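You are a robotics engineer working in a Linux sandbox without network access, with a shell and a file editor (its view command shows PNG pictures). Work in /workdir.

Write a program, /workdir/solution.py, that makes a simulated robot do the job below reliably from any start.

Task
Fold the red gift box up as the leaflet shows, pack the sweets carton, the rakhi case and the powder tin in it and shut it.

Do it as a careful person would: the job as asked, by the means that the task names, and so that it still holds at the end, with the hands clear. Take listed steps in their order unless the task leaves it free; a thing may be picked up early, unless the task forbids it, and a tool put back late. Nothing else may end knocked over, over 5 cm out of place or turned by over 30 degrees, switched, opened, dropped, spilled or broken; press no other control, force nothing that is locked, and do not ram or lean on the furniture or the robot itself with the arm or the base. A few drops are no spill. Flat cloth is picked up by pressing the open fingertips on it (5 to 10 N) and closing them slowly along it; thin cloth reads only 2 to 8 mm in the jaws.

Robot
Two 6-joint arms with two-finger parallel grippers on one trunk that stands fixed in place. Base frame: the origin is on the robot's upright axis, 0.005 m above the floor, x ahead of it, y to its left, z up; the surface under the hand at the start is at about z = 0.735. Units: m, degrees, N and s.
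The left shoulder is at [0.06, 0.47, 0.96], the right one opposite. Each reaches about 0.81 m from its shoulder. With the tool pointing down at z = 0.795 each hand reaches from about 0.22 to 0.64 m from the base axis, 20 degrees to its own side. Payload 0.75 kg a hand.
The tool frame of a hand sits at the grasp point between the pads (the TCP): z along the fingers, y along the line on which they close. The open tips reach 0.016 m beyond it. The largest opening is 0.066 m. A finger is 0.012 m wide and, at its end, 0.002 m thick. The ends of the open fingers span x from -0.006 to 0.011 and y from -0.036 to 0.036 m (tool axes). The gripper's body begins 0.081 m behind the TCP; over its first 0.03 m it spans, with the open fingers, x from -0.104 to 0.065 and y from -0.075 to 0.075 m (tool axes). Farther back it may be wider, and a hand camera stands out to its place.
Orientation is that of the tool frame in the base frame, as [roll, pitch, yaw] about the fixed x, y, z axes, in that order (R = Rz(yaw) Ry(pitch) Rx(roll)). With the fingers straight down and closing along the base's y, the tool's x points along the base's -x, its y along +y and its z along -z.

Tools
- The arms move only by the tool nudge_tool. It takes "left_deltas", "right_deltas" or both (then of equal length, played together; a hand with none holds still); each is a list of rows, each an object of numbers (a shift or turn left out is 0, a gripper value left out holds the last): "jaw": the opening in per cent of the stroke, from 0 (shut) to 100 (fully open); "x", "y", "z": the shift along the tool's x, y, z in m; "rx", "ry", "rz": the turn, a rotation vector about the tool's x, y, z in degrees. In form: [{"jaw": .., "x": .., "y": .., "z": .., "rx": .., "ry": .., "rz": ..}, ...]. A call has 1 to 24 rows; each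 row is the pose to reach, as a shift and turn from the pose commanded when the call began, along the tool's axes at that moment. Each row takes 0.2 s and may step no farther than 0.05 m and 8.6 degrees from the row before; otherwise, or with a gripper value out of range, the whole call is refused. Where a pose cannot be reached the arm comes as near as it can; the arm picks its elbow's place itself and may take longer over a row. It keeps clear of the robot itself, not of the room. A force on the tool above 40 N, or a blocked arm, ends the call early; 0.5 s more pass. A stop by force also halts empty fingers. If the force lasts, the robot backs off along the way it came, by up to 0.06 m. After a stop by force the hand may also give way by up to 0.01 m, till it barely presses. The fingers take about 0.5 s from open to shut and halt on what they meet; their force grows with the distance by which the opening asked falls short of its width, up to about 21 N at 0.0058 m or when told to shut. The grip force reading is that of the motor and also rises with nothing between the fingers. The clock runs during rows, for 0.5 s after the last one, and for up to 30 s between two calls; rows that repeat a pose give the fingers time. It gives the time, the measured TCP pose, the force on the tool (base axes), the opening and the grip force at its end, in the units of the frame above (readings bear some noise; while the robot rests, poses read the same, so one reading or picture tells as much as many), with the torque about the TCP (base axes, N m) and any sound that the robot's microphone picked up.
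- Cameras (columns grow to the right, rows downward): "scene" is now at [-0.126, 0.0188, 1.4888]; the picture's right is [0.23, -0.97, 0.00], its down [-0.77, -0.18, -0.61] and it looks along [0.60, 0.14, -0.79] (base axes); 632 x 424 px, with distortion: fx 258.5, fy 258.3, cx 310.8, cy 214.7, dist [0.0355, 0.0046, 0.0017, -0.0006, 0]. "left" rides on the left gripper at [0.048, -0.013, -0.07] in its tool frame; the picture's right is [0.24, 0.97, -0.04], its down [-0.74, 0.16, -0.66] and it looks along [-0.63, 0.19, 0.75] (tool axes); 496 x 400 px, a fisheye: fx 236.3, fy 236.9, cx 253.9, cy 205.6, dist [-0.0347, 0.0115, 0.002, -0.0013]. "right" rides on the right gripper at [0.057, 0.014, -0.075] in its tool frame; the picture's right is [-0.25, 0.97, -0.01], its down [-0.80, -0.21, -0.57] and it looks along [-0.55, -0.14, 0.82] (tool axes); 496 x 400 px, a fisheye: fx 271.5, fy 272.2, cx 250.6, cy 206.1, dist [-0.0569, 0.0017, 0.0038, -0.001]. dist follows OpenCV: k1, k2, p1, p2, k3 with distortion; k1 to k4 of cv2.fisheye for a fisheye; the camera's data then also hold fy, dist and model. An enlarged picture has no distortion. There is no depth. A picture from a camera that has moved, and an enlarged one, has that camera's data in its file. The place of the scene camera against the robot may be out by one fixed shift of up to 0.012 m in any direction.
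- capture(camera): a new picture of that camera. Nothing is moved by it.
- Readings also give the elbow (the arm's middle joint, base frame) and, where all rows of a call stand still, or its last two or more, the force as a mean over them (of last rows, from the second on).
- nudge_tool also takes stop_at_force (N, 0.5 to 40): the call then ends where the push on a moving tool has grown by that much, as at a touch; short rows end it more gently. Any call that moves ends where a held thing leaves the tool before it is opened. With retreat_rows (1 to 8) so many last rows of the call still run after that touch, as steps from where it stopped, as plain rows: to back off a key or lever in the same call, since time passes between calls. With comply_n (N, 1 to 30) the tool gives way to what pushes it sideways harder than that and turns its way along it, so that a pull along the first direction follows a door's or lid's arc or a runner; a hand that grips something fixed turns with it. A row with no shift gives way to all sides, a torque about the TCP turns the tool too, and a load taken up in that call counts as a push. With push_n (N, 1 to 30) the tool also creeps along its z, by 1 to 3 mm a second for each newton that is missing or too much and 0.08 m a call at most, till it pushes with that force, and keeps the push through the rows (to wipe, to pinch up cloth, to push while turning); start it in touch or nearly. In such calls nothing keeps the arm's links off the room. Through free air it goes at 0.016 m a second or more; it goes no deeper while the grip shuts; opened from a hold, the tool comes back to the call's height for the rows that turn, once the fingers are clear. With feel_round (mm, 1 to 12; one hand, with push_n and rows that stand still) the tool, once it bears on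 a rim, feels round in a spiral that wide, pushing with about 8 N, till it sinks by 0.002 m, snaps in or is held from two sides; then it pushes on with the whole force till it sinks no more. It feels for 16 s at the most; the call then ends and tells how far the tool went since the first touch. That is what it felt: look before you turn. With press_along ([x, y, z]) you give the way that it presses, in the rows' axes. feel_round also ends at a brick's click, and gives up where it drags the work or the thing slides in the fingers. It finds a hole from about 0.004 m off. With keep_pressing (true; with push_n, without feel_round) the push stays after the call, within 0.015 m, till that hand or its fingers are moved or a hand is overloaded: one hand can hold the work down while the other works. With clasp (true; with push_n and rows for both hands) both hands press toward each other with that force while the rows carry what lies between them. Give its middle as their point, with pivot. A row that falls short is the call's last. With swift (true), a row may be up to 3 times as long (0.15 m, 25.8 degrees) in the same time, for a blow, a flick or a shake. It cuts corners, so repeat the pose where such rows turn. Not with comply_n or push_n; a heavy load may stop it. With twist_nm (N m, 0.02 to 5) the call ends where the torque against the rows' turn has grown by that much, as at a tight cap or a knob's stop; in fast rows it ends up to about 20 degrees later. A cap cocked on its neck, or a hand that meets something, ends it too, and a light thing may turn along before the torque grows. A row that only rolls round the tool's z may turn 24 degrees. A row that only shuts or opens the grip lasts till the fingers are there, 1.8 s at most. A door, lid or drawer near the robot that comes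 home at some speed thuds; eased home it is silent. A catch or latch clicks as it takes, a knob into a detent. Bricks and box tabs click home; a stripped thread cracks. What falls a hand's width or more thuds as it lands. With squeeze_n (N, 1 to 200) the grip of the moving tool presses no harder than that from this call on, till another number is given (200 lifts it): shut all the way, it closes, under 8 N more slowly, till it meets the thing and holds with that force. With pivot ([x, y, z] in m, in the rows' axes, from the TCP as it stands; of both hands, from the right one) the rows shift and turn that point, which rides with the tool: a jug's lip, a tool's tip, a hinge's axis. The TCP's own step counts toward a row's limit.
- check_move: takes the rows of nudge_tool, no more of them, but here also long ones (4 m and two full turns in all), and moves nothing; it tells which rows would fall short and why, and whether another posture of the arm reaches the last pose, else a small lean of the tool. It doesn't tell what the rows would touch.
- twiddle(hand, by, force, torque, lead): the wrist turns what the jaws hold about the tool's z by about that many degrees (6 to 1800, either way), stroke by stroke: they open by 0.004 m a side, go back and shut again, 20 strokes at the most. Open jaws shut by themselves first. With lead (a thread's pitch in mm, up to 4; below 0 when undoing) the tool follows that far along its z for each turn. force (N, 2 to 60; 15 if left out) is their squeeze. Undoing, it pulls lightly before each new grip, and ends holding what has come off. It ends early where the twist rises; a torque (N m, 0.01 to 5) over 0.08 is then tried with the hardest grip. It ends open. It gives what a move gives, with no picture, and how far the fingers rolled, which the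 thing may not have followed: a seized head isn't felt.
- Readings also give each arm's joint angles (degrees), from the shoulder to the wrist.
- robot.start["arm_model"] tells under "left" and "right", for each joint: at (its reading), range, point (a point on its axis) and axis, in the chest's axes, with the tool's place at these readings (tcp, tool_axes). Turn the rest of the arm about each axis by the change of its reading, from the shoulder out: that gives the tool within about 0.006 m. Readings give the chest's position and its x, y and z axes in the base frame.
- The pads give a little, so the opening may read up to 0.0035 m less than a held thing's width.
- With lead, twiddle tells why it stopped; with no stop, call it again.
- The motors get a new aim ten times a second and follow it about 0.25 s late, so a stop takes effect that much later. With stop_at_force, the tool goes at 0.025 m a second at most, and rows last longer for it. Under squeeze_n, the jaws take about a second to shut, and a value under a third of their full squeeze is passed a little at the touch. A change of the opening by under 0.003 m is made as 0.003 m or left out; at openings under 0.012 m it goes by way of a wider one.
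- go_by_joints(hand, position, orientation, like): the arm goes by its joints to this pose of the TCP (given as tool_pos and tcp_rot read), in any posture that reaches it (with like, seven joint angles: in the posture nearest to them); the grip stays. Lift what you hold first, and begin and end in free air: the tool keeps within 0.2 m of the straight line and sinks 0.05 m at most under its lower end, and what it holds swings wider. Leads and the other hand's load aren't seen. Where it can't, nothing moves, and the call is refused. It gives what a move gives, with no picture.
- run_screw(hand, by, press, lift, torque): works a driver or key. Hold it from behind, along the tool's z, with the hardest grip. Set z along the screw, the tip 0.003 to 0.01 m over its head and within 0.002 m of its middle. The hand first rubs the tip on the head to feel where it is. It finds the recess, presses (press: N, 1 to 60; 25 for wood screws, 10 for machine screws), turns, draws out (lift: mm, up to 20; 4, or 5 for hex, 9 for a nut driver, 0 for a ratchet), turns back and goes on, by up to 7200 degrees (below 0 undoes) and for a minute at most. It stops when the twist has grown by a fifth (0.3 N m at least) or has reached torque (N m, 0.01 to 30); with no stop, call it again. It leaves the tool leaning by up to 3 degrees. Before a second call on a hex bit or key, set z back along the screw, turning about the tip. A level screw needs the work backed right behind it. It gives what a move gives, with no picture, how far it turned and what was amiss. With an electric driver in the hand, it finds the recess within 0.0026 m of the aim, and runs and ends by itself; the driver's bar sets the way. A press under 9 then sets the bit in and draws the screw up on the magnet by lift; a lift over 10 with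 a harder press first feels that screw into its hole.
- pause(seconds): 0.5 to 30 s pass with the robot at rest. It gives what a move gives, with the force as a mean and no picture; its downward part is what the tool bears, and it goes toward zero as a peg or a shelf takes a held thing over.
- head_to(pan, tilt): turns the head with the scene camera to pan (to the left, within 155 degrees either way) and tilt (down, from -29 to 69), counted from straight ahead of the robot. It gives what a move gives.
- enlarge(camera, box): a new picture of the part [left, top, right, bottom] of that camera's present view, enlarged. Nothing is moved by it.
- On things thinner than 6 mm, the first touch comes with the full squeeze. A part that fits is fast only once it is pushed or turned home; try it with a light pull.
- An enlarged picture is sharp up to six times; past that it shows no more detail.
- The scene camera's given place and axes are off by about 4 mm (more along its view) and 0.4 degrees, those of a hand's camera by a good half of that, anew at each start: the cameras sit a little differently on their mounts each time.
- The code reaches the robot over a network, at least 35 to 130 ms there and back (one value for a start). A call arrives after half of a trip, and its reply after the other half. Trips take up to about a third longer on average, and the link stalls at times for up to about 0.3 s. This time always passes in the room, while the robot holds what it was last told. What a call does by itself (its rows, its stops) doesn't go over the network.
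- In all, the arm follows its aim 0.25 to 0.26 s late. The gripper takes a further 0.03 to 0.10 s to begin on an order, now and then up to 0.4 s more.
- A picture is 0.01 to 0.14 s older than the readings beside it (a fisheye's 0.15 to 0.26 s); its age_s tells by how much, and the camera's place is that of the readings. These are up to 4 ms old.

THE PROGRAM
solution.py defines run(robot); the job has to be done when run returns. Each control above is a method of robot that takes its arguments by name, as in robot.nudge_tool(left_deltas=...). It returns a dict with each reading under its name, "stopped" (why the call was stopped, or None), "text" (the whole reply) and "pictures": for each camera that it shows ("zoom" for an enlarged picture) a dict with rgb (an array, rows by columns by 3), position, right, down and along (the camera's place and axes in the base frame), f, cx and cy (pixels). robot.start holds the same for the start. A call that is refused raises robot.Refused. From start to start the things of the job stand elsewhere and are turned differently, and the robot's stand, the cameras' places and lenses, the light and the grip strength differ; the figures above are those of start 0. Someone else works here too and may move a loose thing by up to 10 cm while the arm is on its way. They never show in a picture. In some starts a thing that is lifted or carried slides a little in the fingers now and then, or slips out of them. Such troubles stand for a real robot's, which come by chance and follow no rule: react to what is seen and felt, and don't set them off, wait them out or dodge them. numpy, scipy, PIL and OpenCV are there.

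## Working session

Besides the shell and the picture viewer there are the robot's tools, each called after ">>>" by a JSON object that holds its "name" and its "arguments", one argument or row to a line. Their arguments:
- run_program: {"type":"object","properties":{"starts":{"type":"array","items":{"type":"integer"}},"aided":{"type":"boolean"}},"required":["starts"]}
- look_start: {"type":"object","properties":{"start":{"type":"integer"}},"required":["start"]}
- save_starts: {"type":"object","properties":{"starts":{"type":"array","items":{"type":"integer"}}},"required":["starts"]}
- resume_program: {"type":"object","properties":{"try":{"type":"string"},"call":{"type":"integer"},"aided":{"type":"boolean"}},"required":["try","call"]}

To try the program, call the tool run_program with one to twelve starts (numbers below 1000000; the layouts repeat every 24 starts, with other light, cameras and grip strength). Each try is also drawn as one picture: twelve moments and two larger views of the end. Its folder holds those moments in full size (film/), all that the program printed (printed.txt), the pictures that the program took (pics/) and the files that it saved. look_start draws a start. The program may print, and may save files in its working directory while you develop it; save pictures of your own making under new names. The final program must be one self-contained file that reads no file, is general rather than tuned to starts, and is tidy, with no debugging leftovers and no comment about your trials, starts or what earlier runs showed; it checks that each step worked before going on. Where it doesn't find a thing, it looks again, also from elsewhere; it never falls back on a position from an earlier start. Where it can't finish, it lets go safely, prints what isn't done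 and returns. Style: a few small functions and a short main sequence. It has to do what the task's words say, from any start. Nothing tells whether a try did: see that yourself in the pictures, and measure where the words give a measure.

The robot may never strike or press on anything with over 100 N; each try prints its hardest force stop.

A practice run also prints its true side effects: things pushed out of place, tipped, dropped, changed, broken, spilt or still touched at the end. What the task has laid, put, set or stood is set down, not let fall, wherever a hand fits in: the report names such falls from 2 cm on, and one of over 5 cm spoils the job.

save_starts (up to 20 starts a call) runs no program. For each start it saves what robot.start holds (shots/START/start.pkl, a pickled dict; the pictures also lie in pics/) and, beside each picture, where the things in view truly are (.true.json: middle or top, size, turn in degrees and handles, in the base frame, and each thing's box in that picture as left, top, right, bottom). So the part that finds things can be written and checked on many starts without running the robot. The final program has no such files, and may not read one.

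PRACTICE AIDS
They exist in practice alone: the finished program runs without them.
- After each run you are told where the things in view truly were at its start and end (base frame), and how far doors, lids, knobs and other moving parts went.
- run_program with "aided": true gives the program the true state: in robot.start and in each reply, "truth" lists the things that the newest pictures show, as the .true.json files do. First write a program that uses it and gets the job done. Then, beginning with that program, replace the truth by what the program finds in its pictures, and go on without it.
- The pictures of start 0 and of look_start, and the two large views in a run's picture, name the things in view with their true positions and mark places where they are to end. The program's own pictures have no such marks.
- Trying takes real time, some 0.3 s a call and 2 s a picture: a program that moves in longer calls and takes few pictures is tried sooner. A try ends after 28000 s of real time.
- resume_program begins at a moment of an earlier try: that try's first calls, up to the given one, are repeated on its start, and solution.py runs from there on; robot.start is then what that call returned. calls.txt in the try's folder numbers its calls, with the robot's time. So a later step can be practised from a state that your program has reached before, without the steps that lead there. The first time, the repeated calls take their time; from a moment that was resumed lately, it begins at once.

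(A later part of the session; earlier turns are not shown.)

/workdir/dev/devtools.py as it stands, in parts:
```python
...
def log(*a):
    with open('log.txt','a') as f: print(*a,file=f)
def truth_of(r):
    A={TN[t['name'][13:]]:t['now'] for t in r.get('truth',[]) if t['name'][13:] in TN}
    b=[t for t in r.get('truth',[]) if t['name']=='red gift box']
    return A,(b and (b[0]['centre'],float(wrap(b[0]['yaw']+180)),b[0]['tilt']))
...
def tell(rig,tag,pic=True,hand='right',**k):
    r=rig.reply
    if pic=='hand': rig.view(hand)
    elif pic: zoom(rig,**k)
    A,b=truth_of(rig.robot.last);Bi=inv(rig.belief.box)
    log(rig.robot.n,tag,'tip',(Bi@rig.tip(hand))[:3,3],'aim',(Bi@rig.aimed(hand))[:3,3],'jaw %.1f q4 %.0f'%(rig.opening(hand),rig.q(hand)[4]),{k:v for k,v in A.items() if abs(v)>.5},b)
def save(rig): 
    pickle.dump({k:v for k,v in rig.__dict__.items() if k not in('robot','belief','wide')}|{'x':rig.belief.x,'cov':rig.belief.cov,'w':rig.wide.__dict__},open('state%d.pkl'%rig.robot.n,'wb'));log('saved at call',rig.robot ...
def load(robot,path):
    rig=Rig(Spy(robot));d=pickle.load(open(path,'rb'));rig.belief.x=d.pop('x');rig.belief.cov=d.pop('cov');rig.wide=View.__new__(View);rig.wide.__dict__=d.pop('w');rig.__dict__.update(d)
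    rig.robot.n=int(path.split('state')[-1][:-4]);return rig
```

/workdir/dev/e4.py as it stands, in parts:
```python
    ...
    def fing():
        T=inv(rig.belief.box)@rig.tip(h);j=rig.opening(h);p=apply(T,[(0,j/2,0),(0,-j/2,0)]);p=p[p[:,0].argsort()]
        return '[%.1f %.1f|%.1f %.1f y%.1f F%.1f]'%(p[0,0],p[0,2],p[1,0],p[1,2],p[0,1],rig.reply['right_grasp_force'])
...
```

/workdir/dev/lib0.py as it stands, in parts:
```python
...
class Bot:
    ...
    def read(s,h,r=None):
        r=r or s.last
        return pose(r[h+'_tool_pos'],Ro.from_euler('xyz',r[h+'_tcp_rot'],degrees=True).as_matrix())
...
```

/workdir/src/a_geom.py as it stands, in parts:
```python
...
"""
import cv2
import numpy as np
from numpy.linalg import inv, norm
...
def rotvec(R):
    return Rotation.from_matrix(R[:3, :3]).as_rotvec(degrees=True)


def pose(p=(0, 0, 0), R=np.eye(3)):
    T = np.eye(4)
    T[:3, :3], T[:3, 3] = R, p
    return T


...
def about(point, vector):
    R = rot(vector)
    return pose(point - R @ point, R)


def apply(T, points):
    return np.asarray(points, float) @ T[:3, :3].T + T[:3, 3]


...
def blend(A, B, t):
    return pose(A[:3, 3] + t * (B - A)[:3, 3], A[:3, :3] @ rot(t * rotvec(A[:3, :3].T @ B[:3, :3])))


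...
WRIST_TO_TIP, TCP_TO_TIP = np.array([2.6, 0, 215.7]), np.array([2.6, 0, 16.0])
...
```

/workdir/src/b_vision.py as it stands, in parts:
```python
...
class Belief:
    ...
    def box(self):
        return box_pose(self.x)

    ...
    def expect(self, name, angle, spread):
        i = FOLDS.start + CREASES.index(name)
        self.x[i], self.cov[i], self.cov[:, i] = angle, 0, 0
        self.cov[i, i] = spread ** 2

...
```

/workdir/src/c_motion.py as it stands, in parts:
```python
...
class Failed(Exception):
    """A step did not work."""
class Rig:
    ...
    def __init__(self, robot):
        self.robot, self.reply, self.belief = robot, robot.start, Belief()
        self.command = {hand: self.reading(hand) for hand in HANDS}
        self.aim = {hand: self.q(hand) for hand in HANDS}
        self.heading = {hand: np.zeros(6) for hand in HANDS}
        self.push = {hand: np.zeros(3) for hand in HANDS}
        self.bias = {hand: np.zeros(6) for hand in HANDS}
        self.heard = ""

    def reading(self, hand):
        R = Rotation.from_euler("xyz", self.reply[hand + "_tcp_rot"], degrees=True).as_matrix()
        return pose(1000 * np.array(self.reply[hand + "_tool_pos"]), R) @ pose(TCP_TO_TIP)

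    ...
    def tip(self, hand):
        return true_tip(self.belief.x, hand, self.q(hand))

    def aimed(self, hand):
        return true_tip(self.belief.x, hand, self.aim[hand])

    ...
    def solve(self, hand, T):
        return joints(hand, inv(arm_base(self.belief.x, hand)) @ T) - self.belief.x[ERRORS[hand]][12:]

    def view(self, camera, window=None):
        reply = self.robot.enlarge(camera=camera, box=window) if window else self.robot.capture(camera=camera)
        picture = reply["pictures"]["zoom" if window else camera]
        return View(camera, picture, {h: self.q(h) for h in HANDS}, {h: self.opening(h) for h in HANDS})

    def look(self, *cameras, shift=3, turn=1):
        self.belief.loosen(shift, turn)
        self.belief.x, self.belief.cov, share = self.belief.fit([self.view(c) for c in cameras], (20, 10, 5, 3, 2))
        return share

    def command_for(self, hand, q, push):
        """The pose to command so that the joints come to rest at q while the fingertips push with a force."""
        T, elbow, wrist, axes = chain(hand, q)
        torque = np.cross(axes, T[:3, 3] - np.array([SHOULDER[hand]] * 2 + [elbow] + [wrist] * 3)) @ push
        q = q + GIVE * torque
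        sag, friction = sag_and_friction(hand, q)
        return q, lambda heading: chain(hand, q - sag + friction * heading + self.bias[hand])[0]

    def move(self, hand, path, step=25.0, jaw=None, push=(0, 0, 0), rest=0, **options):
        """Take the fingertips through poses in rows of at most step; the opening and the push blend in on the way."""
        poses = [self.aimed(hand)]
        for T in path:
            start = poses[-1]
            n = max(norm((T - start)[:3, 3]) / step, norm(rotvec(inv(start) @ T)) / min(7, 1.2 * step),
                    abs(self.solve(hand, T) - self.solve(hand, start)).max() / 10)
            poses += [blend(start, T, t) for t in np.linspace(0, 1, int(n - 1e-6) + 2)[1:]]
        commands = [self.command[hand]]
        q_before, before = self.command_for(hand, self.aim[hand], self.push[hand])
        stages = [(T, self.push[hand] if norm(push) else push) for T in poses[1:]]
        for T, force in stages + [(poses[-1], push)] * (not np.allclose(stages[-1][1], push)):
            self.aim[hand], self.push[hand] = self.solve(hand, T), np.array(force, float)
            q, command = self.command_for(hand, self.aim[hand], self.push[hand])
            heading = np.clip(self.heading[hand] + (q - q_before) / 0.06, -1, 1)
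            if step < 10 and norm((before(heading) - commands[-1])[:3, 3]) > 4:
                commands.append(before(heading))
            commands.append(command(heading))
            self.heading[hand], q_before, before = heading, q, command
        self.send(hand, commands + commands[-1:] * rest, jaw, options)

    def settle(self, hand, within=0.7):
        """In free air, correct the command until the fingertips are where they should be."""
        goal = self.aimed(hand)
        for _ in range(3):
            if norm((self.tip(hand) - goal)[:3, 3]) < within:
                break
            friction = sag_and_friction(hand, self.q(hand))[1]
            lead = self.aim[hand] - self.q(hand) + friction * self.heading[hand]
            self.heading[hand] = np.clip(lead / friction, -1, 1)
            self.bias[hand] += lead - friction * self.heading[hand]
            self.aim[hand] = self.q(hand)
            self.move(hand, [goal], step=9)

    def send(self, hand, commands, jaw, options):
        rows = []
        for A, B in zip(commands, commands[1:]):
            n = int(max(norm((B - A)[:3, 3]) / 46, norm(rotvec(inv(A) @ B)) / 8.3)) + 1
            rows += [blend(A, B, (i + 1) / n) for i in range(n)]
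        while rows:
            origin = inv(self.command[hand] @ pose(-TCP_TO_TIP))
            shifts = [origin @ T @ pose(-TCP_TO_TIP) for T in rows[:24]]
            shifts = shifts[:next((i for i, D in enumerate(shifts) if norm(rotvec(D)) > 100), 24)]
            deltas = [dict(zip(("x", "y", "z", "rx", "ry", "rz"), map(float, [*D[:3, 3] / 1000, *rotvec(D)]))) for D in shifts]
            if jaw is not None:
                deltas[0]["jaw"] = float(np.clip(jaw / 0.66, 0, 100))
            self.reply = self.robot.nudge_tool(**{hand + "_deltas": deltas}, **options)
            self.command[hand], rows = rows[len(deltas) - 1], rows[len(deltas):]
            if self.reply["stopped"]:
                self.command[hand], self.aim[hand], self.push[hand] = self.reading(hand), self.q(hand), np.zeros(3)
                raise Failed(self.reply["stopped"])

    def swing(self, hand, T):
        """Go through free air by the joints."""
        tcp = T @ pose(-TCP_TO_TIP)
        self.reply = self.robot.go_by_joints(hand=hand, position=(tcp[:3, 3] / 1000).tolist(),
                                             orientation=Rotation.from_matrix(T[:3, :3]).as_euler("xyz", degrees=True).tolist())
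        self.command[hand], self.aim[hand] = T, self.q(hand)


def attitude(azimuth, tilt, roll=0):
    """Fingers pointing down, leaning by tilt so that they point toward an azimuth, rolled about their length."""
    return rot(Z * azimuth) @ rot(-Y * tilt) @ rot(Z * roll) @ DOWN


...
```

>>> {"name": "resume_program", "arguments": {
  "try": "007_start0",
  "call": 34,
  "aided": true
}}

```text
start 0: the program ran to its end; ended at 182 s after 97 calls; force stops 0; side effects: the hand isn't clear of gift; picture: runs/013_start0/film.png
truly, at the start (base frame, m): red gift box middle [0.392, -0.141, 0.736], turned -170.0 degrees; sweets carton middle [0.325, 0.17, 0.755], turned 86.0 degrees; red gift box inside top [0.392, -0.143, 0.737], turned -170.0 degrees; rakhi case middle [0.399, 0.114, 0.754], turned 105.0 degrees; powder tin middle [0.504, 0.105, 0.755], turned 9.0 degrees; small project board middle [0.41, 0.135, 0.741], turned 84.0 degrees; red gift box back wall middle [0.41, -0.241, 0.736], turned to 0.0 degrees (shut 90.0, open 0.0); red gift box inner wall middle [0.364, 0.013, 0.736], turned to -0.0 degrees (shut 90.0, open 0.0); red gift box lid middle [0.427, -0.336, 0.736], turned to -0.0 degrees (shut 90.0, open 0.0); red gift box wall top middle [0.369, -0.014, 0.736], turned to -0.1 degrees (shut 90.0, open 0.0); red gift box left back ear middle [0.524, -0.219, 0.736], turned to 0.0 degrees (shut 90.0, open 0.0); red gift box right back ear middle [0.295, -0.26, 0.736], turned to 0.0 degrees (shut 90.0, open 0.0); red gift box front wall middle [0.374, -0.042, 0.736], turned to 0.0 degrees (shut 90.0, open 0.0); red gift box left side middle [0.507, -0.121, 0.736], turned to 0.1 degrees (shut 90.0, open 0.0); red gift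 box left lid wing middle [0.533, -0.321, 0.736], turned to 0.0 degrees (shut 90.0, open 0.0); red gift box right side middle [0.277, -0.162, 0.736], turned to -0.0 degrees (shut 90.0, open 0.0)
truly, at the end (base frame, m): red gift box middle [0.433, -0.114, 0.736], turned -168.0 degrees; sweets carton middle [0.332, 0.176, 0.755], turned 93.0 degrees; red gift box inside top [0.434, -0.115, 0.737], turned -168.0 degrees; rakhi case middle [0.414, 0.13, 0.755], turned 113.0 degrees; powder tin middle [0.519, 0.135, 0.755], turned 17.0 degrees; red gift box right side middle [0.319, -0.139, 0.736], turned to 0.0 degrees (shut 90.0, open 0.0); red gift box right back ear middle [0.341, -0.236, 0.736], turned to 0.0 degrees (shut 90.0, open 0.0); red gift box right front ear middle [0.298, -0.039, 0.736], turned to 0.1 degrees (shut 90.0, open 0.0); red gift box back wall middle [0.455, -0.212, 0.736], turned to 0.0 degrees (shut 90.0, open 0.0); red gift box front wall middle [0.412, -0.015, 0.736], turned to 0.0 degrees (shut 90.0, open 0.0); red gift box wall top middle [0.406, 0.012, 0.736], turned to -0.0 degrees (shut 90.0, open 0.0); red gift box right lid wing middle [0.371, -0.333, 0.736], turned to 0.0 degrees (shut 90.0, open 0.0); red gift box inner wall middle [0.4, 0.04, 0.736], turned to -0.0 degrees (shut 90.0, open 0.0); red gift box lid middle [0.475, -0.307, 0.736], turned to -0.0 degrees (shut 90.0, open 0.0); red gift box left side middle [0.548, -0.089, 0.736], turned to 0.4 degrees (shut 90.0, open 0.0); red gift box left back ear middle [0.569, -0.187, 0.736], turned to 0.0 degrees (shut 90.0, open 0.0)
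truly, parts that move: red gift box back wall turns from 90 (shut) to 0 (open) degrees: 0 at the start, 0 to 0 on the way, 0 at the end; red gift box inner wall turns from 90 (shut) to 0 (open) degrees: -0 at the start, -0 to -0 on the way, -0 at the end; red gift box lid turns from 90 (shut) to 0 (open) degrees: -0 at the start, -0 to -0 on the way, -0 at the end; red gift box wall top turns from 90 (shut) to 0 (open) degrees: -0.1 at the start, -0.1 to -0 on the way, -0 at the end; red gift box left back ear turns from 90 (shut) to 0 (open) degrees: 0 at the start, 0 to 0 on the way, 0 at the end; red gift box right back ear turns from 90 (shut) to 0 (open) degrees: 0 at the start, 0 to 0 on the way, 0 at the end; red gift box front wall turns from 90 (shut) to 0 (open) degrees: 0 at the start, 0 to 0 on the way, 0 at the end; red gift box left side turns from 90 (shut) to 0 (open) degrees: 0.1 at the start, 0 to 0.4 on the way, 0.4 at the end
```

```bash
cd /workdir && cat $(ls -d runs/*|tail -1)/log.txt
```

```text
-1.3 8 5 54 0.95 [ 387.9 -142.6   10. ] [-151.7 4.4|-85.6 5.8 y1.2 F0.1] [-150.1 4.6|-84.1 6.1 y0.1 F0.0] [-149.3 -1.0|-83.2 0.8 y-0.6 F0.2] [-143.9 -0.5|-84.4 1.0 y-1.1 F5.4] [-143.8 3.7|-84.4 0.9 y-0.8 F5.5] [-142.6 11.2|-84.2 1.1 y-0.8 F5.0]
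-1.3 8 2 45 0.84 [ 388.3 -144.1   10.2] [-151.1 4.8|-85.0 6.3 y0.3 F0.0] [-150.4 3.9|-84.3 5.2 y0.4 F0.0] [-151.1 -0.4|-85.3 0.7 y-1.8 F0.1] [-143.7 -0.1|-85.6 1.0 y-1.7 F2.7] [-143.7 4.3|-85.6 1.1 y-1.6 F2.6] [-131.8 9.1|-88.1 1.3 y-1.2 F1.0]
-1.3 8 1 45 0.95 [ 390.1 -140.3   10.1] [-149.5 4.8|-83.4 6.2 y-0.1 F0.0] [-149.5 4.8|-83.4 6.2 y-0.1 F0.0] [-150.5 -0.6|-84.4 0.7 y-0.6 F0.0] [-143.5 -0.1|-84.8 1.1 y-0.6 F2.1] [-143.2 4.0|-84.9 0.9 y-0.7 F1.9] [-138.4 10.6|-85.3 1.4 y-0.0 F0.0]
-2 8 2 45 0.89 [ 391.8 -140.    10. ] [-149.5 3.2|-83.4 5.6 y0.1 F0.1] [-149.4 3.5|-83.4 5.9 y-0.1 F0.1] [-150.7 -1.1|-85.2 0.7 y-0.7 F0.0] [-143.8 -0.4|-86.1 1.2 y-0.7 F2.8] [-143.7 4.3|-86.1 1.1 y-0.5 F2.3] [-142.5 11.4|-86.1 1.1 y-0.4 F1.7]
-2 14 2 45 0.95 [ 392.2 -138.3   10.1] [-148.7 4.2|-82.7 6.6 y0.3 F0.0] [-150.4 3.3|-84.3 5.4 y0.0 F0.0] [-151.3 -0.9|-85.6 1.1 y-1.2 F0.0] [-143.3 -0.8|-86.3 0.7 y-1.0 F2.3] [-136.9 5.4|-91.1 2.9 y0.5 F0.1] [-136.1 9.4|-91.3 1.5 y0.5 F0.0]
-2 14 4 45 0.86 [ 397.1 -139.1    9.9] [-149.7 2.4|-84.3 4.8 y0.9 F0.1] [-149.5 4.5|-84.0 6.5 y-0.4 F0.0] [-147.9 -1.1|-83.2 1.1 y-0.3 F0.0] [-143.7 -0.7|-86.0 0.9 y-0.4 F3.6] [-137.0 4.4|-92.0 1.8 y-0.5 F0.1] [-136.0 9.2|-92.4 1.2 y-1.2 F0.0]
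-3 8 2 45 0.96 [ 402.2 -133.5   10.3] [-149.9 2.7|-84.5 6.1 y0.4 F0.0] [-149.9 2.7|-84.5 6.1 y0.4 F0.0] [-149.6 -0.8|-84.6 2.5 y0.3 F0.0] [-149.3 -0.7|-91.7 1.5 y0.3 F2.0] [-138.1 3.9|-91.9 1.2 y1.2 F0.1] [-137.4 9.4|-91.9 1.3 y1.1 F0.0]
-3 14 1 45 0.96 [ 405.4 -130.8   10.7] [-150.0 2.7|-84.0 5.8 y-0.3 F0.1] [-150.0 2.7|-84.0 5.8 y-0.3 F0.1] [-149.0 -1.1|-83.6 2.2 y-0.3 F0.2] [-148.7 -0.9|-88.3 1.6 y-0.3 F2.1] [-136.2 4.3|-91.2 1.6 y-2.1 F0.1] [-135.0 9.2|-91.3 1.3 y-2.0 F0.2]
-2 14 2 0 0.93 [ 410.4 -127.2   11.3] [-150.5 2.9|-84.4 5.2 y-0.8 F0.0] [-149.9 3.2|-83.8 5.5 y-0.4 F0.0] [-149.8 -1.0|-84.4 1.3 y-0.4 F0.0] [-142.6 -0.9|-87.3 0.8 y-0.1 F2.9] [-133.9 4.7|-93.1 2.6 y0.6 F0.0] [-122.6 5.2|-100.2 1.4 y0.3 F0.1]
-2 14 200 56 0.10 [ 410.6 -128.2   11.3] [-151.2 2.2|-85.5 4.5 y-0.6 F0.0] [-149.7 3.7|-83.9 5.9 y-0.8 F0.1] [-150.7 -0.8|-85.3 1.5 y-1.6 F0.1] [-145.3 -0.6|-91.4 1.0 y-1.3 F0.0] [-144.4 5.0|-88.9 1.8 y-1.3 F0.2] [-141.8 10.8|-88.5 1.3 y-0.9 F0.1]
```

```bash
cd /workdir && python3 - <<'E'
s=open('src/c_motion.py').read()
a=s.index('    def move(self');b=s.index('    def settle(')
s=s[:a]+'''    def move(self, hand, path, step=25.0, jaw=None, push=(0, 0, 0), rest=0, **options):
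        """Take the fingertips through poses in rows of at most step, then push with a force.

        jaw is the opening to take at once, or a list of openings to pass through, one for each pose."""
        poses, jaws = [self.aimed(hand)], [self.opening(hand)]
        for T, opening in zip(path, jaw if np.ndim(jaw) else [0] * len(path)):
            start = poses[-1]
            n = max(norm((T - start)[:3, 3]) / step, norm(rotvec(inv(start) @ T)) / min(7, 1.2 * step),
                    abs(self.solve(hand, T) - self.solve(hand, start)).max() / 10)
            shares = np.linspace(0, 1, int(n - 1e-6) + 2)[1:]
            poses += [blend(start, T, t) for t in shares]
            jaws += list(jaws[-1] + shares * (opening - jaws[-1]))
        rows = [(self.command[hand], None)]
        q_before, before = self.command_for(hand, self.aim[hand], self.push[hand])
        stages = [(T, opening if np.ndim(jaw) else jaw, self.push[hand] if norm(push) else push)
                  for T, opening in zip(poses[1:], jaws[1:])]
        for T, opening, force in stages + [(*stages[-1][:2], push)] * (not np.allclose(stages[-1][2], push)):
            self.aim[hand], self.push[hand] = self.solve(hand, T), np.array(force, float)
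            q, command = self.command_for(hand, self.aim[hand], self.push[hand])
            heading = np.clip(self.heading[hand] + (q - q_before) / 0.06, -1, 1)
            if step < 10 and norm((before(heading) - rows[-1][0])[:3, 3]) > 4:
                rows.append((before(heading), None))
            rows.append((command(heading), opening))
            self.heading[hand], q_before, before = heading, q, command
        self.send(hand, rows + rows[-1:] * rest, options)

'''+s[b:]
a=s.index('    def send(self');b=s.index('            self.reply = self.robot.nudge')
s=s[:a]+'''    def send(self, hand, commands, options):
        rows = []
        for (A, _), (B, jaw) in zip(commands, commands[1:]):
            n = int(max(norm((B - A)[:3, 3]) / 46, norm(rotvec(inv(A) @ B)) / 8.3)) + 1
            rows += [(blend(A, B, (i + 1) / n), jaw) for i in range(n)]
        while rows:
            origin, deltas = inv(self.command[hand] @ pose(-TCP_TO_TIP)), []
            for T, jaw in rows[:24]:
                D = origin @ T @ pose(-TCP_TO_TIP)
                if norm(rotvec(D)) > 100:
                    break
                deltas.append(dict(zip(("x", "y", "z", "rx", "ry", "rz"), map(float, [*D[:3, 3] / 1000, *rotvec(D)]))))
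                if jaw is not None:
                    deltas[-1]["jaw"] = float(np.clip(jaw / 0.66, 0, 100))
'''+s[b:]
s=s.replace('rows = rows[len(deltas) - 1], rows','rows = rows[len(deltas) - 1][0], rows')
open('src/c_motion.py','w').write(s)
open('dev/devtools.py','a').write('''def fing(rig,h='right'):
    T=inv(rig.belief.box)@rig.tip(h);j=rig.opening(h);p=apply(T,[(0,j/2,0),(0,-j/2,0)])
    return '%s %s F%.1f'%(p[0],p[1],rig.reply[h+'_grasp_force'])
''')
E
cat > dev/e3.py <<'E'
def run(robot):
    rig=load(robot,'/workdir/runs/007_start0/state34.pkl');h='right'
    R=attitude(0,0,-90);P=(0,0,-15)
    def at(a,j,x=-84,z=1.5): return rig.belief.box@about(np.array([x,0,z]),Y*a)@pose([x-j/2,0,z],R)
    def t(tag,pic='hand'): tell(rig,tag,pic);log('      ',fing(rig),rig.reply['right_force'])
    rig.move(h,[at(0,66,-30,160),at(0,66,z=40),at(-1.3,66,z=10)],jaw=66,step=30);rig.look(h)
    rig.move(h,[at(-1.3,66,z=6)],step=5);rig.settle(h)
    rig.move(h,[at(-1.3,66)],step=3,push=P);t('press',False)
    rig.move(h,[at(-1.3,59)],step=3,push=P,jaw=50,squeeze_n=4,rest=5);t('squeeze',False)
    for a in(10,30,52):
        rig.move(h,[at(a,59-a/20)],step=3,push=P);t(a)
    rig.move(h,[at(a,66)],step=3,jaw=66,rest=1,push=P);t('open')
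    rig.move(h,[at(26,66),at(2,66)],step=6,push=P);t('astride');save(rig)
    for j in (50,40,30,20,10,0):
        rig.move(h,[at(2,max(j,rig.opening(h)-16))],step=3,push=P,jaw=[j],squeeze_n=4,rest=2);t(j)
    save(rig)
E
./mk dev/e3.py
```

```text
(no output)
```

>>> {"name": "resume_program", "arguments": {
  "try": "007_start0",
  "call": 34,
  "aided": true
}}

```text
start 0: the program ran to its end; ended at 111 s after 30 calls; force stops 0; side effects: gift is still touched; gift right side is still touched; picture: runs/014_start0/film.png
truly, at the start (base frame, m): red gift box middle [0.392, -0.141, 0.736], turned -170.0 degrees; sweets carton middle [0.325, 0.17, 0.755], turned 86.0 degrees; red gift box inside top [0.392, -0.143, 0.737], turned -170.0 degrees; rakhi case middle [0.399, 0.114, 0.754], turned 105.0 degrees; powder tin middle [0.504, 0.105, 0.755], turned 9.0 degrees; small project board middle [0.41, 0.135, 0.741], turned 84.0 degrees; red gift box back wall middle [0.41, -0.241, 0.736], turned to 0.0 degrees (shut 90.0, open 0.0); red gift box inner wall middle [0.364, 0.013, 0.736], turned to -0.0 degrees (shut 90.0, open 0.0); red gift box lid middle [0.427, -0.336, 0.736], turned to -0.0 degrees (shut 90.0, open 0.0); red gift box wall top middle [0.369, -0.014, 0.736], turned to -0.1 degrees (shut 90.0, open 0.0); red gift box left back ear middle [0.524, -0.219, 0.736], turned to 0.0 degrees (shut 90.0, open 0.0); red gift box right back ear middle [0.295, -0.26, 0.736], turned to 0.0 degrees (shut 90.0, open 0.0); red gift box front wall middle [0.374, -0.042, 0.736], turned to 0.0 degrees (shut 90.0, open 0.0); red gift box left side middle [0.507, -0.121, 0.736], turned to 0.1 degrees (shut 90.0, open 0.0); red gift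 box left lid wing middle [0.533, -0.321, 0.736], turned to 0.0 degrees (shut 90.0, open 0.0); red gift box right side middle [0.277, -0.162, 0.736], turned to -0.0 degrees (shut 90.0, open 0.0)
truly, at the end (base frame, m): red gift box middle [0.393, -0.14, 0.736], turned -170.0 degrees; sweets carton middle [0.325, 0.171, 0.755], turned 86.0 degrees; red gift box inside top [0.393, -0.141, 0.737], turned -170.0 degrees; rakhi case middle [0.399, 0.114, 0.754], turned 105.0 degrees; powder tin middle [0.505, 0.105, 0.755], turned 9.0 degrees; red gift box right side middle [0.279, -0.161, 0.744], turned to 17.4 degrees (shut 90.0, open 0.0); red gift box right back ear middle [0.297, -0.259, 0.744], turned to 0.0 degrees (shut 90.0, open 0.0); red gift box right front ear middle [0.261, -0.061, 0.744], turned to -0.0 degrees (shut 90.0, open 0.0); red gift box back wall middle [0.411, -0.239, 0.736], turned to 0.0 degrees (shut 90.0, open 0.0); red gift box front wall middle [0.375, -0.041, 0.736], turned to 0.0 degrees (shut 90.0, open 0.0); red gift box wall top middle [0.37, -0.013, 0.736], turned to -0.0 degrees (shut 90.0, open 0.0); red gift box inner wall middle [0.365, 0.014, 0.736], turned to -0.0 degrees (shut 90.0, open 0.0); red gift box right lid wing middle [0.323, -0.358, 0.736], turned to 0.0 degrees (shut 90.0, open 0.0); red gift box lid middle [0.428, -0.335, 0.736], turned to -0.0 degrees (shut 90.0, open 0.0); red gift box left side middle [0.508, -0.119, 0.736], turned to 0.1 degrees (shut 90.0, open 0.0); red gift box left back ear middle [0.525, -0.218, 0.736], turned to 0.0 degrees (shut 90.0, open 0.0)
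truly, parts that move: red gift box back wall turns from 90 (shut) to 0 (open) degrees: 0 at the start, 0 to 0 on the way, 0 at the end; red gift box inner wall turns from 90 (shut) to 0 (open) degrees: -0 at the start, -0 to -0 on the way, -0 at the end; red gift box lid turns from 90 (shut) to 0 (open) degrees: -0 at the start, -0 to -0 on the way, -0 at the end; red gift box wall top turns from 90 (shut) to 0 (open) degrees: -0.1 at the start, -0.1 to -0 on the way, -0 at the end; red gift box left back ear turns from 90 (shut) to 0 (open) degrees: 0 at the start, 0 to 0 on the way, 0 at the end; red gift box right back ear turns from 90 (shut) to 0 (open) degrees: 0 at the start, 0 to 0 on the way, 0 at the end; red gift box front wall turns from 90 (shut) to 0 (open) degrees: 0 at the start, 0 to 0 on the way, 0 at the end; red gift box left side turns from 90 (shut) to 0 (open) degrees: 0.1 at the start, 0.1 to 0.1 on the way, 0.1 at the end
```

```bash
cd /workdir && cat $(ls -d runs/*|tail -1)/log.txt
```

```text
41 press tip [-116.6   -1.7   -0. ] aim [-117.    -0.     0.8] jaw 66.1 q4 34 {} ([0.392, -0.141, 0.736], 10.0, 0)
       [-83.6  -1.8   0.8] [-149.7   -1.6   -0.8] F0.2 [2.9, 3.1, 16.9]
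42 squeeze tip [-113.8   -1.8    0.2] aim [-113.5   -0.     0.8] jaw 59.8 q4 34 {} ([0.392, -0.141, 0.736], 10.0, 0)
       [-83.9  -1.9   0.9] [-143.7   -1.7   -0.6] F4.6 [-4.0, -2.8, 14.5]
44 10 tip [-113.    -1.6    6.2] aim [-112.8   -0.     6.6] jaw 59.5 q4 47 {'near side': 13.8} ([0.392, -0.141, 0.736], 10.0, 0)
       [-83.7  -1.7   1. ] [-142.3   -1.5   11.4] F3.2 [-6.1, -6.5, 17.7]
46 30 tip [-108.5   -1.7   16.2] aim [-108.9   -0.    15.9] jaw 57.4 q4 72 {'near side': 37.2} ([0.392, -0.141, 0.736], 10.0, 0)
       [-83.7  -1.8   1.9] [-133.4   -1.6   30.6] F3.4 [-5.9, -6.8, 19.3]
48 52 tip [-98.6  -1.5  21. ] aim [-101.4    0.    23.7] jaw 47.9 q4 97 {'near side': 16.5} ([0.392, -0.141, 0.736], 10.0, 0)
       [-83.6  -1.6   2.4] [-113.7   -1.5   39.7] F0.1 [-4.9, -4.6, 13.6]
50 open tip [-103.2   -1.2   27.4] aim [-104.3   -0.    27.5] jaw 64.0 q4 97 {'near side': 16.5} ([0.392, -0.141, 0.736], 10.0, 0)
       [-83.3  -1.4   2.4] [-123.1   -1.    52.5] F0.0 [8.5, 6.5, 5.0]
52 astride tip [-117.2   -1.5    2.1] aim [-117.    -0.     2.7] jaw 66.1 q4 37 {'near side': 16.5} ([0.392, -0.141, 0.736], 10.0, 0)
       [-84.2  -1.6   0.9] [-150.2   -1.3    3.3] F1.0 [5.5, 7.0, 2.3]
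saved at call 52
54 50 tip [-113.1   -1.5    2.2] aim [-109.    -0.     2.4] jaw 57.4 q4 38 {'near side': 17.0} ([0.392, -0.141, 0.736], 10.0, 0)
       [-84.4  -1.5   1. ] [-141.8   -1.4    3.4] F4.9 [-9.3, -9.8, 21.9]
56 40 tip [-112.8   -1.4    2.3] aim [-104.7   -0.     2.2] jaw 57.4 q4 39 {'near side': 17.5} ([0.392, -0.141, 0.736], 10.0, 0)
       [-84.2  -1.4   1. ] [-141.5   -1.5    3.7] F5.1 [-12.6, -12.2, 25.0]
58 30 tip [-112.3   -1.4    2.2] aim [-104.7   -0.     2.2] jaw 57.4 q4 39 {'near side': 17.4} ([0.392, -0.141, 0.736], 10.0, 0)
       [-83.6  -1.4   0.9] [-140.9   -1.4    3.6] F5.1 [-11.6, -11.0, 23.9]
60 20 tip [-111.9   -1.3    2.2] aim [-104.7   -0.     2.2] jaw 57.4 q4 39 {'near side': 17.4} ([0.392, -0.141, 0.736], 10.0, 0)
       [-83.2  -1.2   0.9] [-140.6   -1.3    3.5] F5.2 [-10.8, -10.5, 24.6]
62 10 tip [-111.7   -1.2    2.2] aim [-104.7   -0.     2.2] jaw 57.4 q4 39 {'near side': 17.4} ([0.393, -0.14, 0.736], 10.0, 0)
       [-83.   -1.2   0.9] [-140.4   -1.3    3.5] F4.4 [-9.8, -9.7, 22.8]
64 0 tip [-111.5   -1.1    2.2] aim [-104.7   -0.     2.2] jaw 57.4 q4 39 {'near side': 17.4} ([0.393, -0.14, 0.736], 10.0, 0)
       [-82.8  -1.1   0.9] [-140.1   -1.2    3.5] F4.8 [-9.9, -9.6, 22.8]
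saved at call 64
```

```bash
cd /workdir
cat > dev/e3.py <<'E'
def run(robot):
    rig=load(robot,'/workdir/runs/014_start0/state52.pkl');h='right'
    R=attitude(0,0,-90);P=(0,0,-12)
    def at(a,j,x=-84,z=1.5): return rig.belief.box@about(np.array([x,0,z]),Y*a)@pose([x-j/2,0,z],R)
    def t(tag,pic='hand'): tell(rig,tag,pic);log('      ',fing(rig),rig.reply['right_force'])
    th=16.5
    for a in(20,30,40,40,40,40,40):
        j=max(7+52*np.cos(np.radians(th))-4.5*np.sin(np.radians(th)),3)
        rig.move(h,[at(0,j)],step=4,push=P,jaw=[j])
        rig.move(h,[at(0,j)],step=3,push=P,jaw=max(j-15,0),squeeze_n=4,rest=3);t('squeeze')
        rig.move(h,[at(a/2,rig.opening(h)-2),at(a,rig.opening(h)-4)],step=5,push=P);t(a)
        j=min(66,j+10)
        rig.move(h,[at(a,j)],step=4,jaw=[j],push=P)
        rig.move(h,[at(a/2,j),at(2,j)],step=6,push=P);t('astride');save(rig)
        th=truth_of(rig.robot.last)[0]['near side']
        if th>80: break
E
./mk dev/e3.py
```

```text
(no output)
```

>>> {"name": "resume_program", "arguments": {
  "try": "014_start0",
  "call": 52,
  "aided": true
}}

```text
start 0: the program crashed; ended at 129 s after 36 calls; force stops 0; side effects: gift is still touched; gift right side is still touched; picture: runs/015_start0/film.png
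truly, at the start (base frame, m): red gift box middle [0.392, -0.141, 0.736], turned -170.0 degrees; sweets carton middle [0.325, 0.17, 0.755], turned 86.0 degrees; red gift box inside top [0.392, -0.143, 0.737], turned -170.0 degrees; rakhi case middle [0.399, 0.114, 0.754], turned 105.0 degrees; powder tin middle [0.504, 0.105, 0.755], turned 9.0 degrees; small project board middle [0.41, 0.135, 0.741], turned 84.0 degrees; red gift box back wall middle [0.41, -0.241, 0.736], turned to 0.0 degrees (shut 90.0, open 0.0); red gift box inner wall middle [0.364, 0.013, 0.736], turned to -0.0 degrees (shut 90.0, open 0.0); red gift box lid middle [0.427, -0.336, 0.736], turned to -0.0 degrees (shut 90.0, open 0.0); red gift box wall top middle [0.369, -0.014, 0.736], turned to -0.1 degrees (shut 90.0, open 0.0); red gift box left back ear middle [0.524, -0.219, 0.736], turned to 0.0 degrees (shut 90.0, open 0.0); red gift box right back ear middle [0.295, -0.26, 0.736], turned to 0.0 degrees (shut 90.0, open 0.0); red gift box front wall middle [0.374, -0.042, 0.736], turned to 0.0 degrees (shut 90.0, open 0.0); red gift box left side middle [0.507, -0.121, 0.736], turned to 0.1 degrees (shut 90.0, open 0.0); red gift box left lid wing middle [0.533, -0.321, 0.736], turned to 0.0 degrees (shut 90.0, open 0.0); red gift box right side middle [0.277, -0.162, 0.736], turned to -0.0 degrees (shut 90.0, open 0.0)
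truly, at the end (base frame, m): red gift box middle [0.395, -0.137, 0.736], turned -170.0 degrees; sweets carton middle [0.326, 0.171, 0.755], turned 87.0 degrees; red gift box inside top [0.395, -0.138, 0.737], turned -170.0 degrees; rakhi case middle [0.402, 0.117, 0.754], turned 107.0 degrees; powder tin middle [0.507, 0.11, 0.755], turned 11.0 degrees; red gift box right side middle [0.304, -0.153, 0.762], turned to 86.7 degrees (shut 90.0, open 0.0); red gift box right back ear middle [0.32, -0.251, 0.762], turned to 0.0 degrees (shut 90.0, open 0.0); red gift box right front ear middle [0.287, -0.052, 0.762], turned to -0.0 degrees (shut 90.0, open 0.0); red gift box back wall middle [0.412, -0.236, 0.736], turned to 0.0 degrees (shut 90.0, open 0.0); red gift box front wall middle [0.378, -0.038, 0.736], turned to 0.0 degrees (shut 90.0, open 0.0); red gift box wall top middle [0.373, -0.01, 0.736], turned to -0.0 degrees (shut 90.0, open 0.0); red gift box inner wall middle [0.369, 0.018, 0.736], turned to -0.0 degrees (shut 90.0, open 0.0); red gift box right lid wing middle [0.322, -0.354, 0.736], turned to 0.0 degrees (shut 90.0, open 0.0); red gift box left side middle [0.51, -0.118, 0.736], turned to 0.1 degrees (shut 90.0, open 0.0); red gift box lid middle [0.428, -0.332, 0.736], turned to -0.0 degrees (shut 90.0, open 0.0); red gift box left back ear middle [0.526, -0.216, 0.736], turned to 0.1 degrees (shut 90.0, open 0.0)
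truly, parts that move: red gift box back wall turns from 90 (shut) to 0 (open) degrees: 0 at the start, 0 to 0 on the way, 0 at the end; red gift box inner wall turns from 90 (shut) to 0 (open) degrees: -0 at the start, -0 to -0 on the way, -0 at the end; red gift box lid turns from 90 (shut) to 0 (open) degrees: -0 at the start, -0 to -0 on the way, -0 at the end; red gift box wall top turns from 90 (shut) to 0 (open) degrees: -0.1 at the start, -0.1 to -0 on the way, -0 at the end; red gift box left back ear turns from 90 (shut) to 0 (open) degrees: 0 at the start, 0 to 0.1 on the way, 0.1 at the end; red gift box right back ear turns from 90 (shut) to 0 (open) degrees: 0 at the start, 0 to 0 on the way, 0 at the end; red gift box front wall turns from 90 (shut) to 0 (open) degrees: 0 at the start, 0 to 0 on the way, 0 at the end; red gift box left side turns from 90 (shut) to 0 (open) degrees: 0.1 at the start, 0.1 to 0.1 on the way, 0.1 at the end
Traceback (most recent call last):
  File "solution.py", line 564, in run
    rig.move(h,[at(a/2,rig.opening(h)-2),at(a,rig.opening(h)-4)],step=5,push=P);t(a)
    ~~~~~~~~^^^^^^^^^^^^^^^^^^^^^^^^^^^^^^^^^^^^^^^^^^^^^^^^^^^^^^^^^^^^^^^^^^^
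  File "solution.py", line 458, in move
    self.send(hand, rows + rows[-1:] * rest, options)
    ~~~~~~~~~^^^^^^^^^^^^^^^^^^^^^^^^^^^^^^^^^^^^^^^^
  File "solution.py", line 491, in send
    raise Failed(self.reply["stopped"])
<run_path>.Failed: stopped in row 9 (right hand): the held thing left the tool; the commanded pose is now the measured one
```

```bash
cd /workdir && cat $(ls -d runs/*|tail -1)/log.txt
```

```text
55 squeeze tip [-113.7   -2.4    1.5] aim [-111.8   -0.     1.5] jaw 47.9 q4 36 {'near side': 16.7} ([0.395, -0.141, 0.736], 11.0, 0)
       [-89.7  -2.4   1.4] [-137.6   -2.5    1.6] F2.9 [-2.6, -4.0, 1.3]
57 20 tip [-111.7   -2.     9.9] aim [-104.6   -0.     9. ] jaw 47.3 q4 61 {'near side': 37.5} ([0.395, -0.14, 0.736], 11.0, 0)
       [-89.7  -2.    1.4] [-133.8   -2.1   18.5] F4.4 [-12.1, -11.9, 21.3]
60 astride tip [-118.1   -0.7    2.1] aim [-116.8    0.     2.6] jaw 66.1 q4 37 {'near side': 17.2} ([0.399, -0.138, 0.736], 11.0, 0)
       [-85.1  -0.5   0.9] [-151.1   -0.9    3.3] F0.1 [5.5, 8.7, 0.3]
saved at call 60
63 squeeze tip [-112.7   -2.4    1.2] aim [-111.7   -0.     1.5] jaw 47.3 q4 35 {'near side': 16.6} ([0.396, -0.139, 0.736], 11.0, 0)
       [-89.   -2.5   1.3] [-136.3   -2.3    1.1] F3.8 [5.5, 6.0, 1.6]
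65 30 tip [-108.5   -1.9   13.8] aim [-102.7   -0.    12.3] jaw 46.9 q4 72 {'near side': 47.5} ([0.396, -0.139, 0.736], 11.0, 0)
       [-88.3  -2.    1.8] [-128.6   -1.9   25.7] F3.6 [-10.6, -10.7, 21.3]
68 astride tip [-116.9   -0.6    2.2] aim [-116.7   -0.     2.6] jaw 65.8 q4 38 {'near side': 19.4} ([0.4, -0.137, 0.736], 11.0, 0)
       [-84.   -0.7   1. ] [-149.7   -0.6    3.5] F0.4 [4.4, 6.7, 1.3]
saved at call 68
71 squeeze tip [-111.2   -1.7    1.1] aim [-111.3    0.     1.5] jaw 46.5 q4 35 {'near side': 19.5} ([0.396, -0.138, 0.736], 10.0, 0)
       [-87.9  -1.7   1.1] [-134.4   -1.7    1. ] F3.5 [1.4, -0.5, 0.6]
73 40 tip [-104.4   -1.4   17.2] aim [-100.3   -0.    15.2] jaw 45.5 q4 85 {'near side': 60.8} ([0.397, -0.138, 0.736], 10.0, 0)
       [-87.2  -1.4   2.3] [-121.6   -1.5   32.1] F4.0 [-11.1, -10.4, 21.0]
76 astride tip [-117.4   -1.     2.4] aim [-116.3   -0.     2.6] jaw 65.1 q4 37 {'near side': 26.6} ([0.399, -0.136, 0.736], 10.0, 0)
       [-84.9  -0.9   1.2] [-149.9   -1.2    3.6] F1.3 [6.3, 8.5, -0.7]
saved at call 76
79 squeeze tip [-110.5   -2.1    0.9] aim [-109.7   -0.     1.5] jaw 44.8 q4 35 {'near side': 24.0} ([0.396, -0.138, 0.736], 10.0, 0)
       [-88.1  -2.1   1. ] [-132.9   -2.1    0.8] F4.7 [0.0, 0.2, 8.3]
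81 40 tip [-103.9   -1.6   16.2] aim [-99.6  -0.   14.6] jaw 43.7 q4 84 {'near side': 65.4} ([0.396, -0.138, 0.736], 10.0, 0)
       [-87.3  -1.5   2. ] [-120.5   -1.6   30.4] F2.1 [-11.1, -9.2, 21.5]
84 astride tip [-115.5   -2.6    2.4] aim [-114.7   -0.     2.6] jaw 61.9 q4 38 {'near side': 31.0} ([0.399, -0.136, 0.736], 10.0, 0)
       [-84.6  -2.7   1.1] [-146.5   -2.5    3.7] F0.1 [4.7, 5.3, 2.4]
saved at call 84
87 squeeze tip [-108.6   -3.4    0.9] aim [-108.6   -0.     1.5] jaw 42.3 q4 35 {'near side': 30.0} ([0.396, -0.136, 0.736], 10.0, 0)
       [-87.4  -3.6   1. ] [-129.7   -3.2    0.8] F4.8 [2.2, 2.0, 5.5]
  !! 88 stopped in row 9 (right hand): the held thing left the tool; the commanded pose is now the measured one
```

```bash
cd /workdir && python3 - <<'E'
s=open('src/c_motion.py').read()
a=s.index('            self.command[hand], rows = rows[len');b=s.index('    def swing(')
s=s[:a]+'''            why = self.reply["stopped"]
            if why and "left the tool" in why:
                self.command[hand], self.slipped = self.reading(hand), True
                row = re.search(r"row (\\d+)", why)
                rest = rows[int(row[1]) - 1 if row else len(deltas) - 1:]
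                return self.send(hand, [(self.command[hand], None)] + rest, options)
            if why:
                self.command[hand], self.aim[hand], self.push[hand] = self.reading(hand), self.q(hand), np.zeros(3)
                raise Failed(why)
            self.command[hand], rows = rows[len(deltas) - 1][0], rows[len(deltas):]

'''+s[b:]
s=s.replace('self.heard = ""','self.heard, self.slipped = "", False')
open('src/c_motion.py','w').write(s)
s=open('src/a_geom.py').read().replace('import cv2\n','import re\n\nimport cv2\n');open('src/a_geom.py','w').write(s)
E
cat > dev/e3.py <<'E'
def run(robot):
    rig=load(robot,'/workdir/runs/015_start0/state84.pkl');h='right'
    R=attitude(0,0,-90);P=(0,0,-10)
    def at(a,j,x=-82,z=1.5): return rig.belief.box@about(np.array([x,0,z]),Y*a)@pose([x-j/2,0,z],R)
    def t(tag,pic='hand'): rig.view(h);A,b=truth_of(rig.robot.last);log(rig.robot.n,tag,A['near side'],b,fing(rig),rig.reply['time_s'])
    rig.move(h,[at(0,44)],step=4,push=P,jaw=[44]);rig.move(h,[at(0,44)],step=3,push=P,jaw=35,squeeze_n=4,rest=3)
    for a,j,w in((35,40,0),(35,40,25),(20,20,0),(20,20,25),(20,5,0),(20,5,0),(20,5,25),(40,5,0),(40,5,25),(50,0,0),(50,0,25)):
        rig.move(h,[at(a,rig.opening(h)),at(a,j)],step=5,push=P,jaw=[rig.opening(h)-1,j])
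        if w: rig.reply=rig.robot.pause(seconds=w)
        t(('peak',w))
        rig.move(h,[at(a/2,45),at(0,45)],step=6,push=P,jaw=[45,45]);t('   set')
    rig.reply=rig.robot.pause(seconds=30);t('later');save(rig)
E
./mk dev/e3.py
```

```text
(no output)
```

>>> {"name": "resume_program", "arguments": {
  "try": "015_start0",
  "call": 84,
  "aided": true
}}

```text
start 0: the program crashed; ended at 239 s after 34 calls; force stops 1, the hardest at 40 N; side effects: gift is still touched; gift right side is still touched; picture: runs/016_start0/film.png
truly, at the start (base frame, m): red gift box middle [0.392, -0.141, 0.736], turned -170.0 degrees; sweets carton middle [0.325, 0.17, 0.755], turned 86.0 degrees; red gift box inside top [0.392, -0.143, 0.737], turned -170.0 degrees; rakhi case middle [0.399, 0.114, 0.754], turned 105.0 degrees; powder tin middle [0.504, 0.105, 0.755], turned 9.0 degrees; small project board middle [0.41, 0.135, 0.741], turned 84.0 degrees; red gift box back wall middle [0.41, -0.241, 0.736], turned to 0.0 degrees (shut 90.0, open 0.0); red gift box inner wall middle [0.364, 0.013, 0.736], turned to -0.0 degrees (shut 90.0, open 0.0); red gift box lid middle [0.427, -0.336, 0.736], turned to -0.0 degrees (shut 90.0, open 0.0); red gift box wall top middle [0.369, -0.014, 0.736], turned to -0.1 degrees (shut 90.0, open 0.0); red gift box left back ear middle [0.524, -0.219, 0.736], turned to 0.0 degrees (shut 90.0, open 0.0); red gift box right back ear middle [0.295, -0.26, 0.736], turned to 0.0 degrees (shut 90.0, open 0.0); red gift box front wall middle [0.374, -0.042, 0.736], turned to 0.0 degrees (shut 90.0, open 0.0); red gift box left side middle [0.507, -0.121, 0.736], turned to 0.1 degrees (shut 90.0, open 0.0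); red gift box left lid wing middle [0.533, -0.321, 0.736], turned to 0.0 degrees (shut 90.0, open 0.0); red gift box right side middle [0.277, -0.162, 0.736], turned to -0.0 degrees (shut 90.0, open 0.0)
truly, at the end (base frame, m): red gift box middle [0.406, -0.131, 0.736], turned -170.0 degrees; sweets carton middle [0.328, 0.173, 0.755], turned 89.0 degrees; red gift box inside top [0.406, -0.132, 0.737], turned -170.0 degrees; rakhi case middle [0.406, 0.122, 0.754], turned 108.0 degrees; powder tin middle [0.511, 0.118, 0.755], turned 12.0 degrees; red gift box right side middle [0.307, -0.149, 0.76], turned to 67.7 degrees (shut 90.0, open 0.0); red gift box right back ear middle [0.325, -0.247, 0.76], turned to 0.0 degrees (shut 90.0, open 0.0); red gift box right front ear middle [0.289, -0.049, 0.76], turned to -0.0 degrees (shut 90.0, open 0.0); red gift box back wall middle [0.424, -0.23, 0.736], turned to 0.1 degrees (shut 90.0, open 0.0); red gift box front wall middle [0.388, -0.031, 0.736], turned to 0.0 degrees (shut 90.0, open 0.0); red gift box wall top middle [0.383, -0.004, 0.736], turned to -0.0 degrees (shut 90.0, open 0.0); red gift box inner wall middle [0.378, 0.024, 0.736], turned to -0.0 degrees (shut 90.0, open 0.0); red gift box right lid wing middle [0.336, -0.348, 0.736], turned to 0.0 degrees (shut 90.0, open 0.0); red gift box lid middle [0.442, -0.325, 0.736], turned to -0.1 degrees (shut 90.0, open 0.0); red gift box left side middle [0.521, -0.109, 0.736], turned to 0.0 degrees (shut 90.0, open 0.0); red gift box left back ear middle [0.539, -0.208, 0.736], turned to 0.1 degrees (shut 90.0, open 0.0)
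truly, parts that move: red gift box back wall turns from 90 (shut) to 0 (open) degrees: 0 at the start, 0 to 0.1 on the way, 0.1 at the end; red gift box inner wall turns from 90 (shut) to 0 (open) degrees: -0 at the start, -0 to -0 on the way, -0 at the end; red gift box lid turns from 90 (shut) to 0 (open) degrees: -0 at the start, -0.1 to -0 on the way, -0.1 at the end; red gift box wall top turns from 90 (shut) to 0 (open) degrees: -0.1 at the start, -0.1 to -0 on the way, -0 at the end; red gift box left back ear turns from 90 (shut) to 0 (open) degrees: 0 at the start, 0 to 0.1 on the way, 0.1 at the end; red gift box right back ear turns from 90 (shut) to 0 (open) degrees: 0 at the start, 0 to 0 on the way, 0 at the end; red gift box front wall turns from 90 (shut) to 0 (open) degrees: 0 at the start, 0 to 0 on the way, 0 at the end; red gift box left side turns from 90 (shut) to 0 (open) degrees: 0.1 at the start, 0 to 0.1 on the way, 0 at the end
Traceback (most recent call last):
  File "solution.py", line 569, in run
    rig.move(h,[at(a,rig.opening(h)),at(a,j)],step=5,push=P,jaw=[rig.opening(h)-1,j])
    ~~~~~~~~^^^^^^^^^^^^^^^^^^^^^^^^^^^^^^^^^^^^^^^^^^^^^^^^^^^^^^^^^^^^^^^^^^^^^^^^^
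  File "solution.py", line 460, in move
    self.send(hand, rows + rows[-1:] * rest, options)
    ~~~~~~~~~^^^^^^^^^^^^^^^^^^^^^^^^^^^^^^^^^^^^^^^^
  File "solution.py", line 498, in send
    raise Failed(why)
<run_path>.Failed: stopped in row 12 (right hand): the force on the tool passed its limit at 40 N (the readings are from after the stop); the commanded pose is now the measured one
```

```bash
cd /workdir && cat $(ls -d runs/*|tail -1)/log.txt
```

```text
88 ('peak', 0) 69.9 ([0.4, -0.136, 0.736], 10.0, 0) [-82.9   0.4   2. ] [-115.2    0.3   24.7] F0.0 129.0
90    set 33.9 ([0.4, -0.136, 0.736], 10.0, 0) [-83.1  -2.4   1. ] [-127.9   -2.1    1.2] F0.1 131.1
93 ('peak', 25) 64.7 ([0.4, -0.136, 0.736], 10.0, 0) [-82.9  -2.    2.2] [-117.3   -2.    26.3] F4.4 159.0
95    set 33.9 ([0.4, -0.136, 0.736], 10.0, 0) [-83.   -2.9   1. ] [-128.1   -2.5    1.3] F0.1 161.1
97 ('peak', 0) 50.8 ([0.403, -0.133, 0.736], 11.0, 0) [-79.7  -0.3   1.4] [-119.2   -0.4   16.5] F3.4 163.4
99    set 30.7 ([0.402, -0.134, 0.736], 11.0, 0) [-81.5  -2.2   1.5] [-127.    -2.3    1.6] F0.7 165.4
102 ('peak', 25) 47.6 ([0.406, -0.131, 0.736], 11.0, 0) [-76.3   0.9   1.4] [-117.1    0.6   16.9] F4.1 193.2
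104    set 31.1 ([0.402, -0.133, 0.736], 11.0, 0) [-81.3  -1.4   1.4] [-127.8   -1.2    1.6] F0.8 195.6
106 ('peak', 0) 46.6 ([0.409, -0.128, 0.736], 11.0, 0) [-72.7   3.5   1.5] [-113.9    2.8   17.2] F3.9 198.2
108    set 27.7 ([0.403, -0.133, 0.736], 11.0, 0) [-81.1  -1.5   1.9] [-124.1   -1.1    1.9] F1.2 200.3
110 ('peak', 0) 49.6 ([0.409, -0.128, 0.736], 11.0, 0) [-72.9   3.    1.7] [-112.8    2.6   16.9] F3.6 202.7
112    set 29.0 ([0.403, -0.133, 0.736], 10.0, 0) [-79.6  -1.9   1.7] [-126.5   -1.6    1.6] F1.2 205.3
115 ('peak', 25) 43.1 ([0.412, -0.126, 0.736], 11.0, 0) [-70.    3.5   1.3] [-112.5    2.7   17.4] F3.8 233.5
117    set 26.8 ([0.403, -0.133, 0.736], 10.0, 0) [-81.5  -1.5   1.6] [-125.6   -1.1    1.7] F0.9 235.5
  !! 118 stopped in row 12 (right hand): the force on the tool passed its limit at 40 N (the readings are from after the stop); the commanded pose is now the measured one
```

```bash
cd /workdir && cat > dev/e3.py <<'E'
def run(robot):
    rig=load(robot,'/workdir/runs/015_start0/state84.pkl');h='right'
    R=attitude(0,0,-90)
    def at(a,j,x=-82,z=1.5): return rig.belief.box@about(np.array([x,0,z]),Y*a)@pose([x-j/2,0,z],R)
    def t(tag,pic='hand'): rig.view(h);A,b=truth_of(rig.robot.last);log(rig.robot.n,tag,A['near side'],b,fing(rig),rig.reply['time_s'])
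    def arc(th,r=52,dz=-8): return at(0,66,-91-r*np.cos(np.radians(th))+65,.75+r*np.sin(np.radians(th))+dz)
    rig.move(h,[at(0,66,z=18)],step=5,jaw=66);rig.belief.expect('near side',31,5);log(rig.look(h,shift=8),rig.belief.x[:20])
    B=rig.belief.box;RL=attitude(-50,25,90)
    rig.move('left',[B@pose([0,150,120],RL),B@pose([0,150,15],RL)],jaw=0);rig.move('left',[B@pose([0,150,1.5],RL)],step=4,push=(0,0,-8));save(rig)
    s=31
    for th,w in((60,0),(80,0),(90,0),(90,0),(90,20),(105,0),(120,0),(135,0),(135,0),(150,0),(165,0)):
        rig.move(h,[arc(a) if a<=90 else arc(a,44,0) for a in np.linspace(s,th,6)],step=8)
        if w: rig.reply=rig.robot.pause(seconds=w)
        t(('peak',w));s=max(25,th*.5-12)
        rig.move(h,[arc(a) if a<=90 else arc(a,44,0) for a in np.linspace(th,s,6)],step=12);t('   set')
    rig.reply=rig.robot.pause(seconds=30);t('later');save(rig)
E
./mk dev/e3.py
```

```text
(no output)
```

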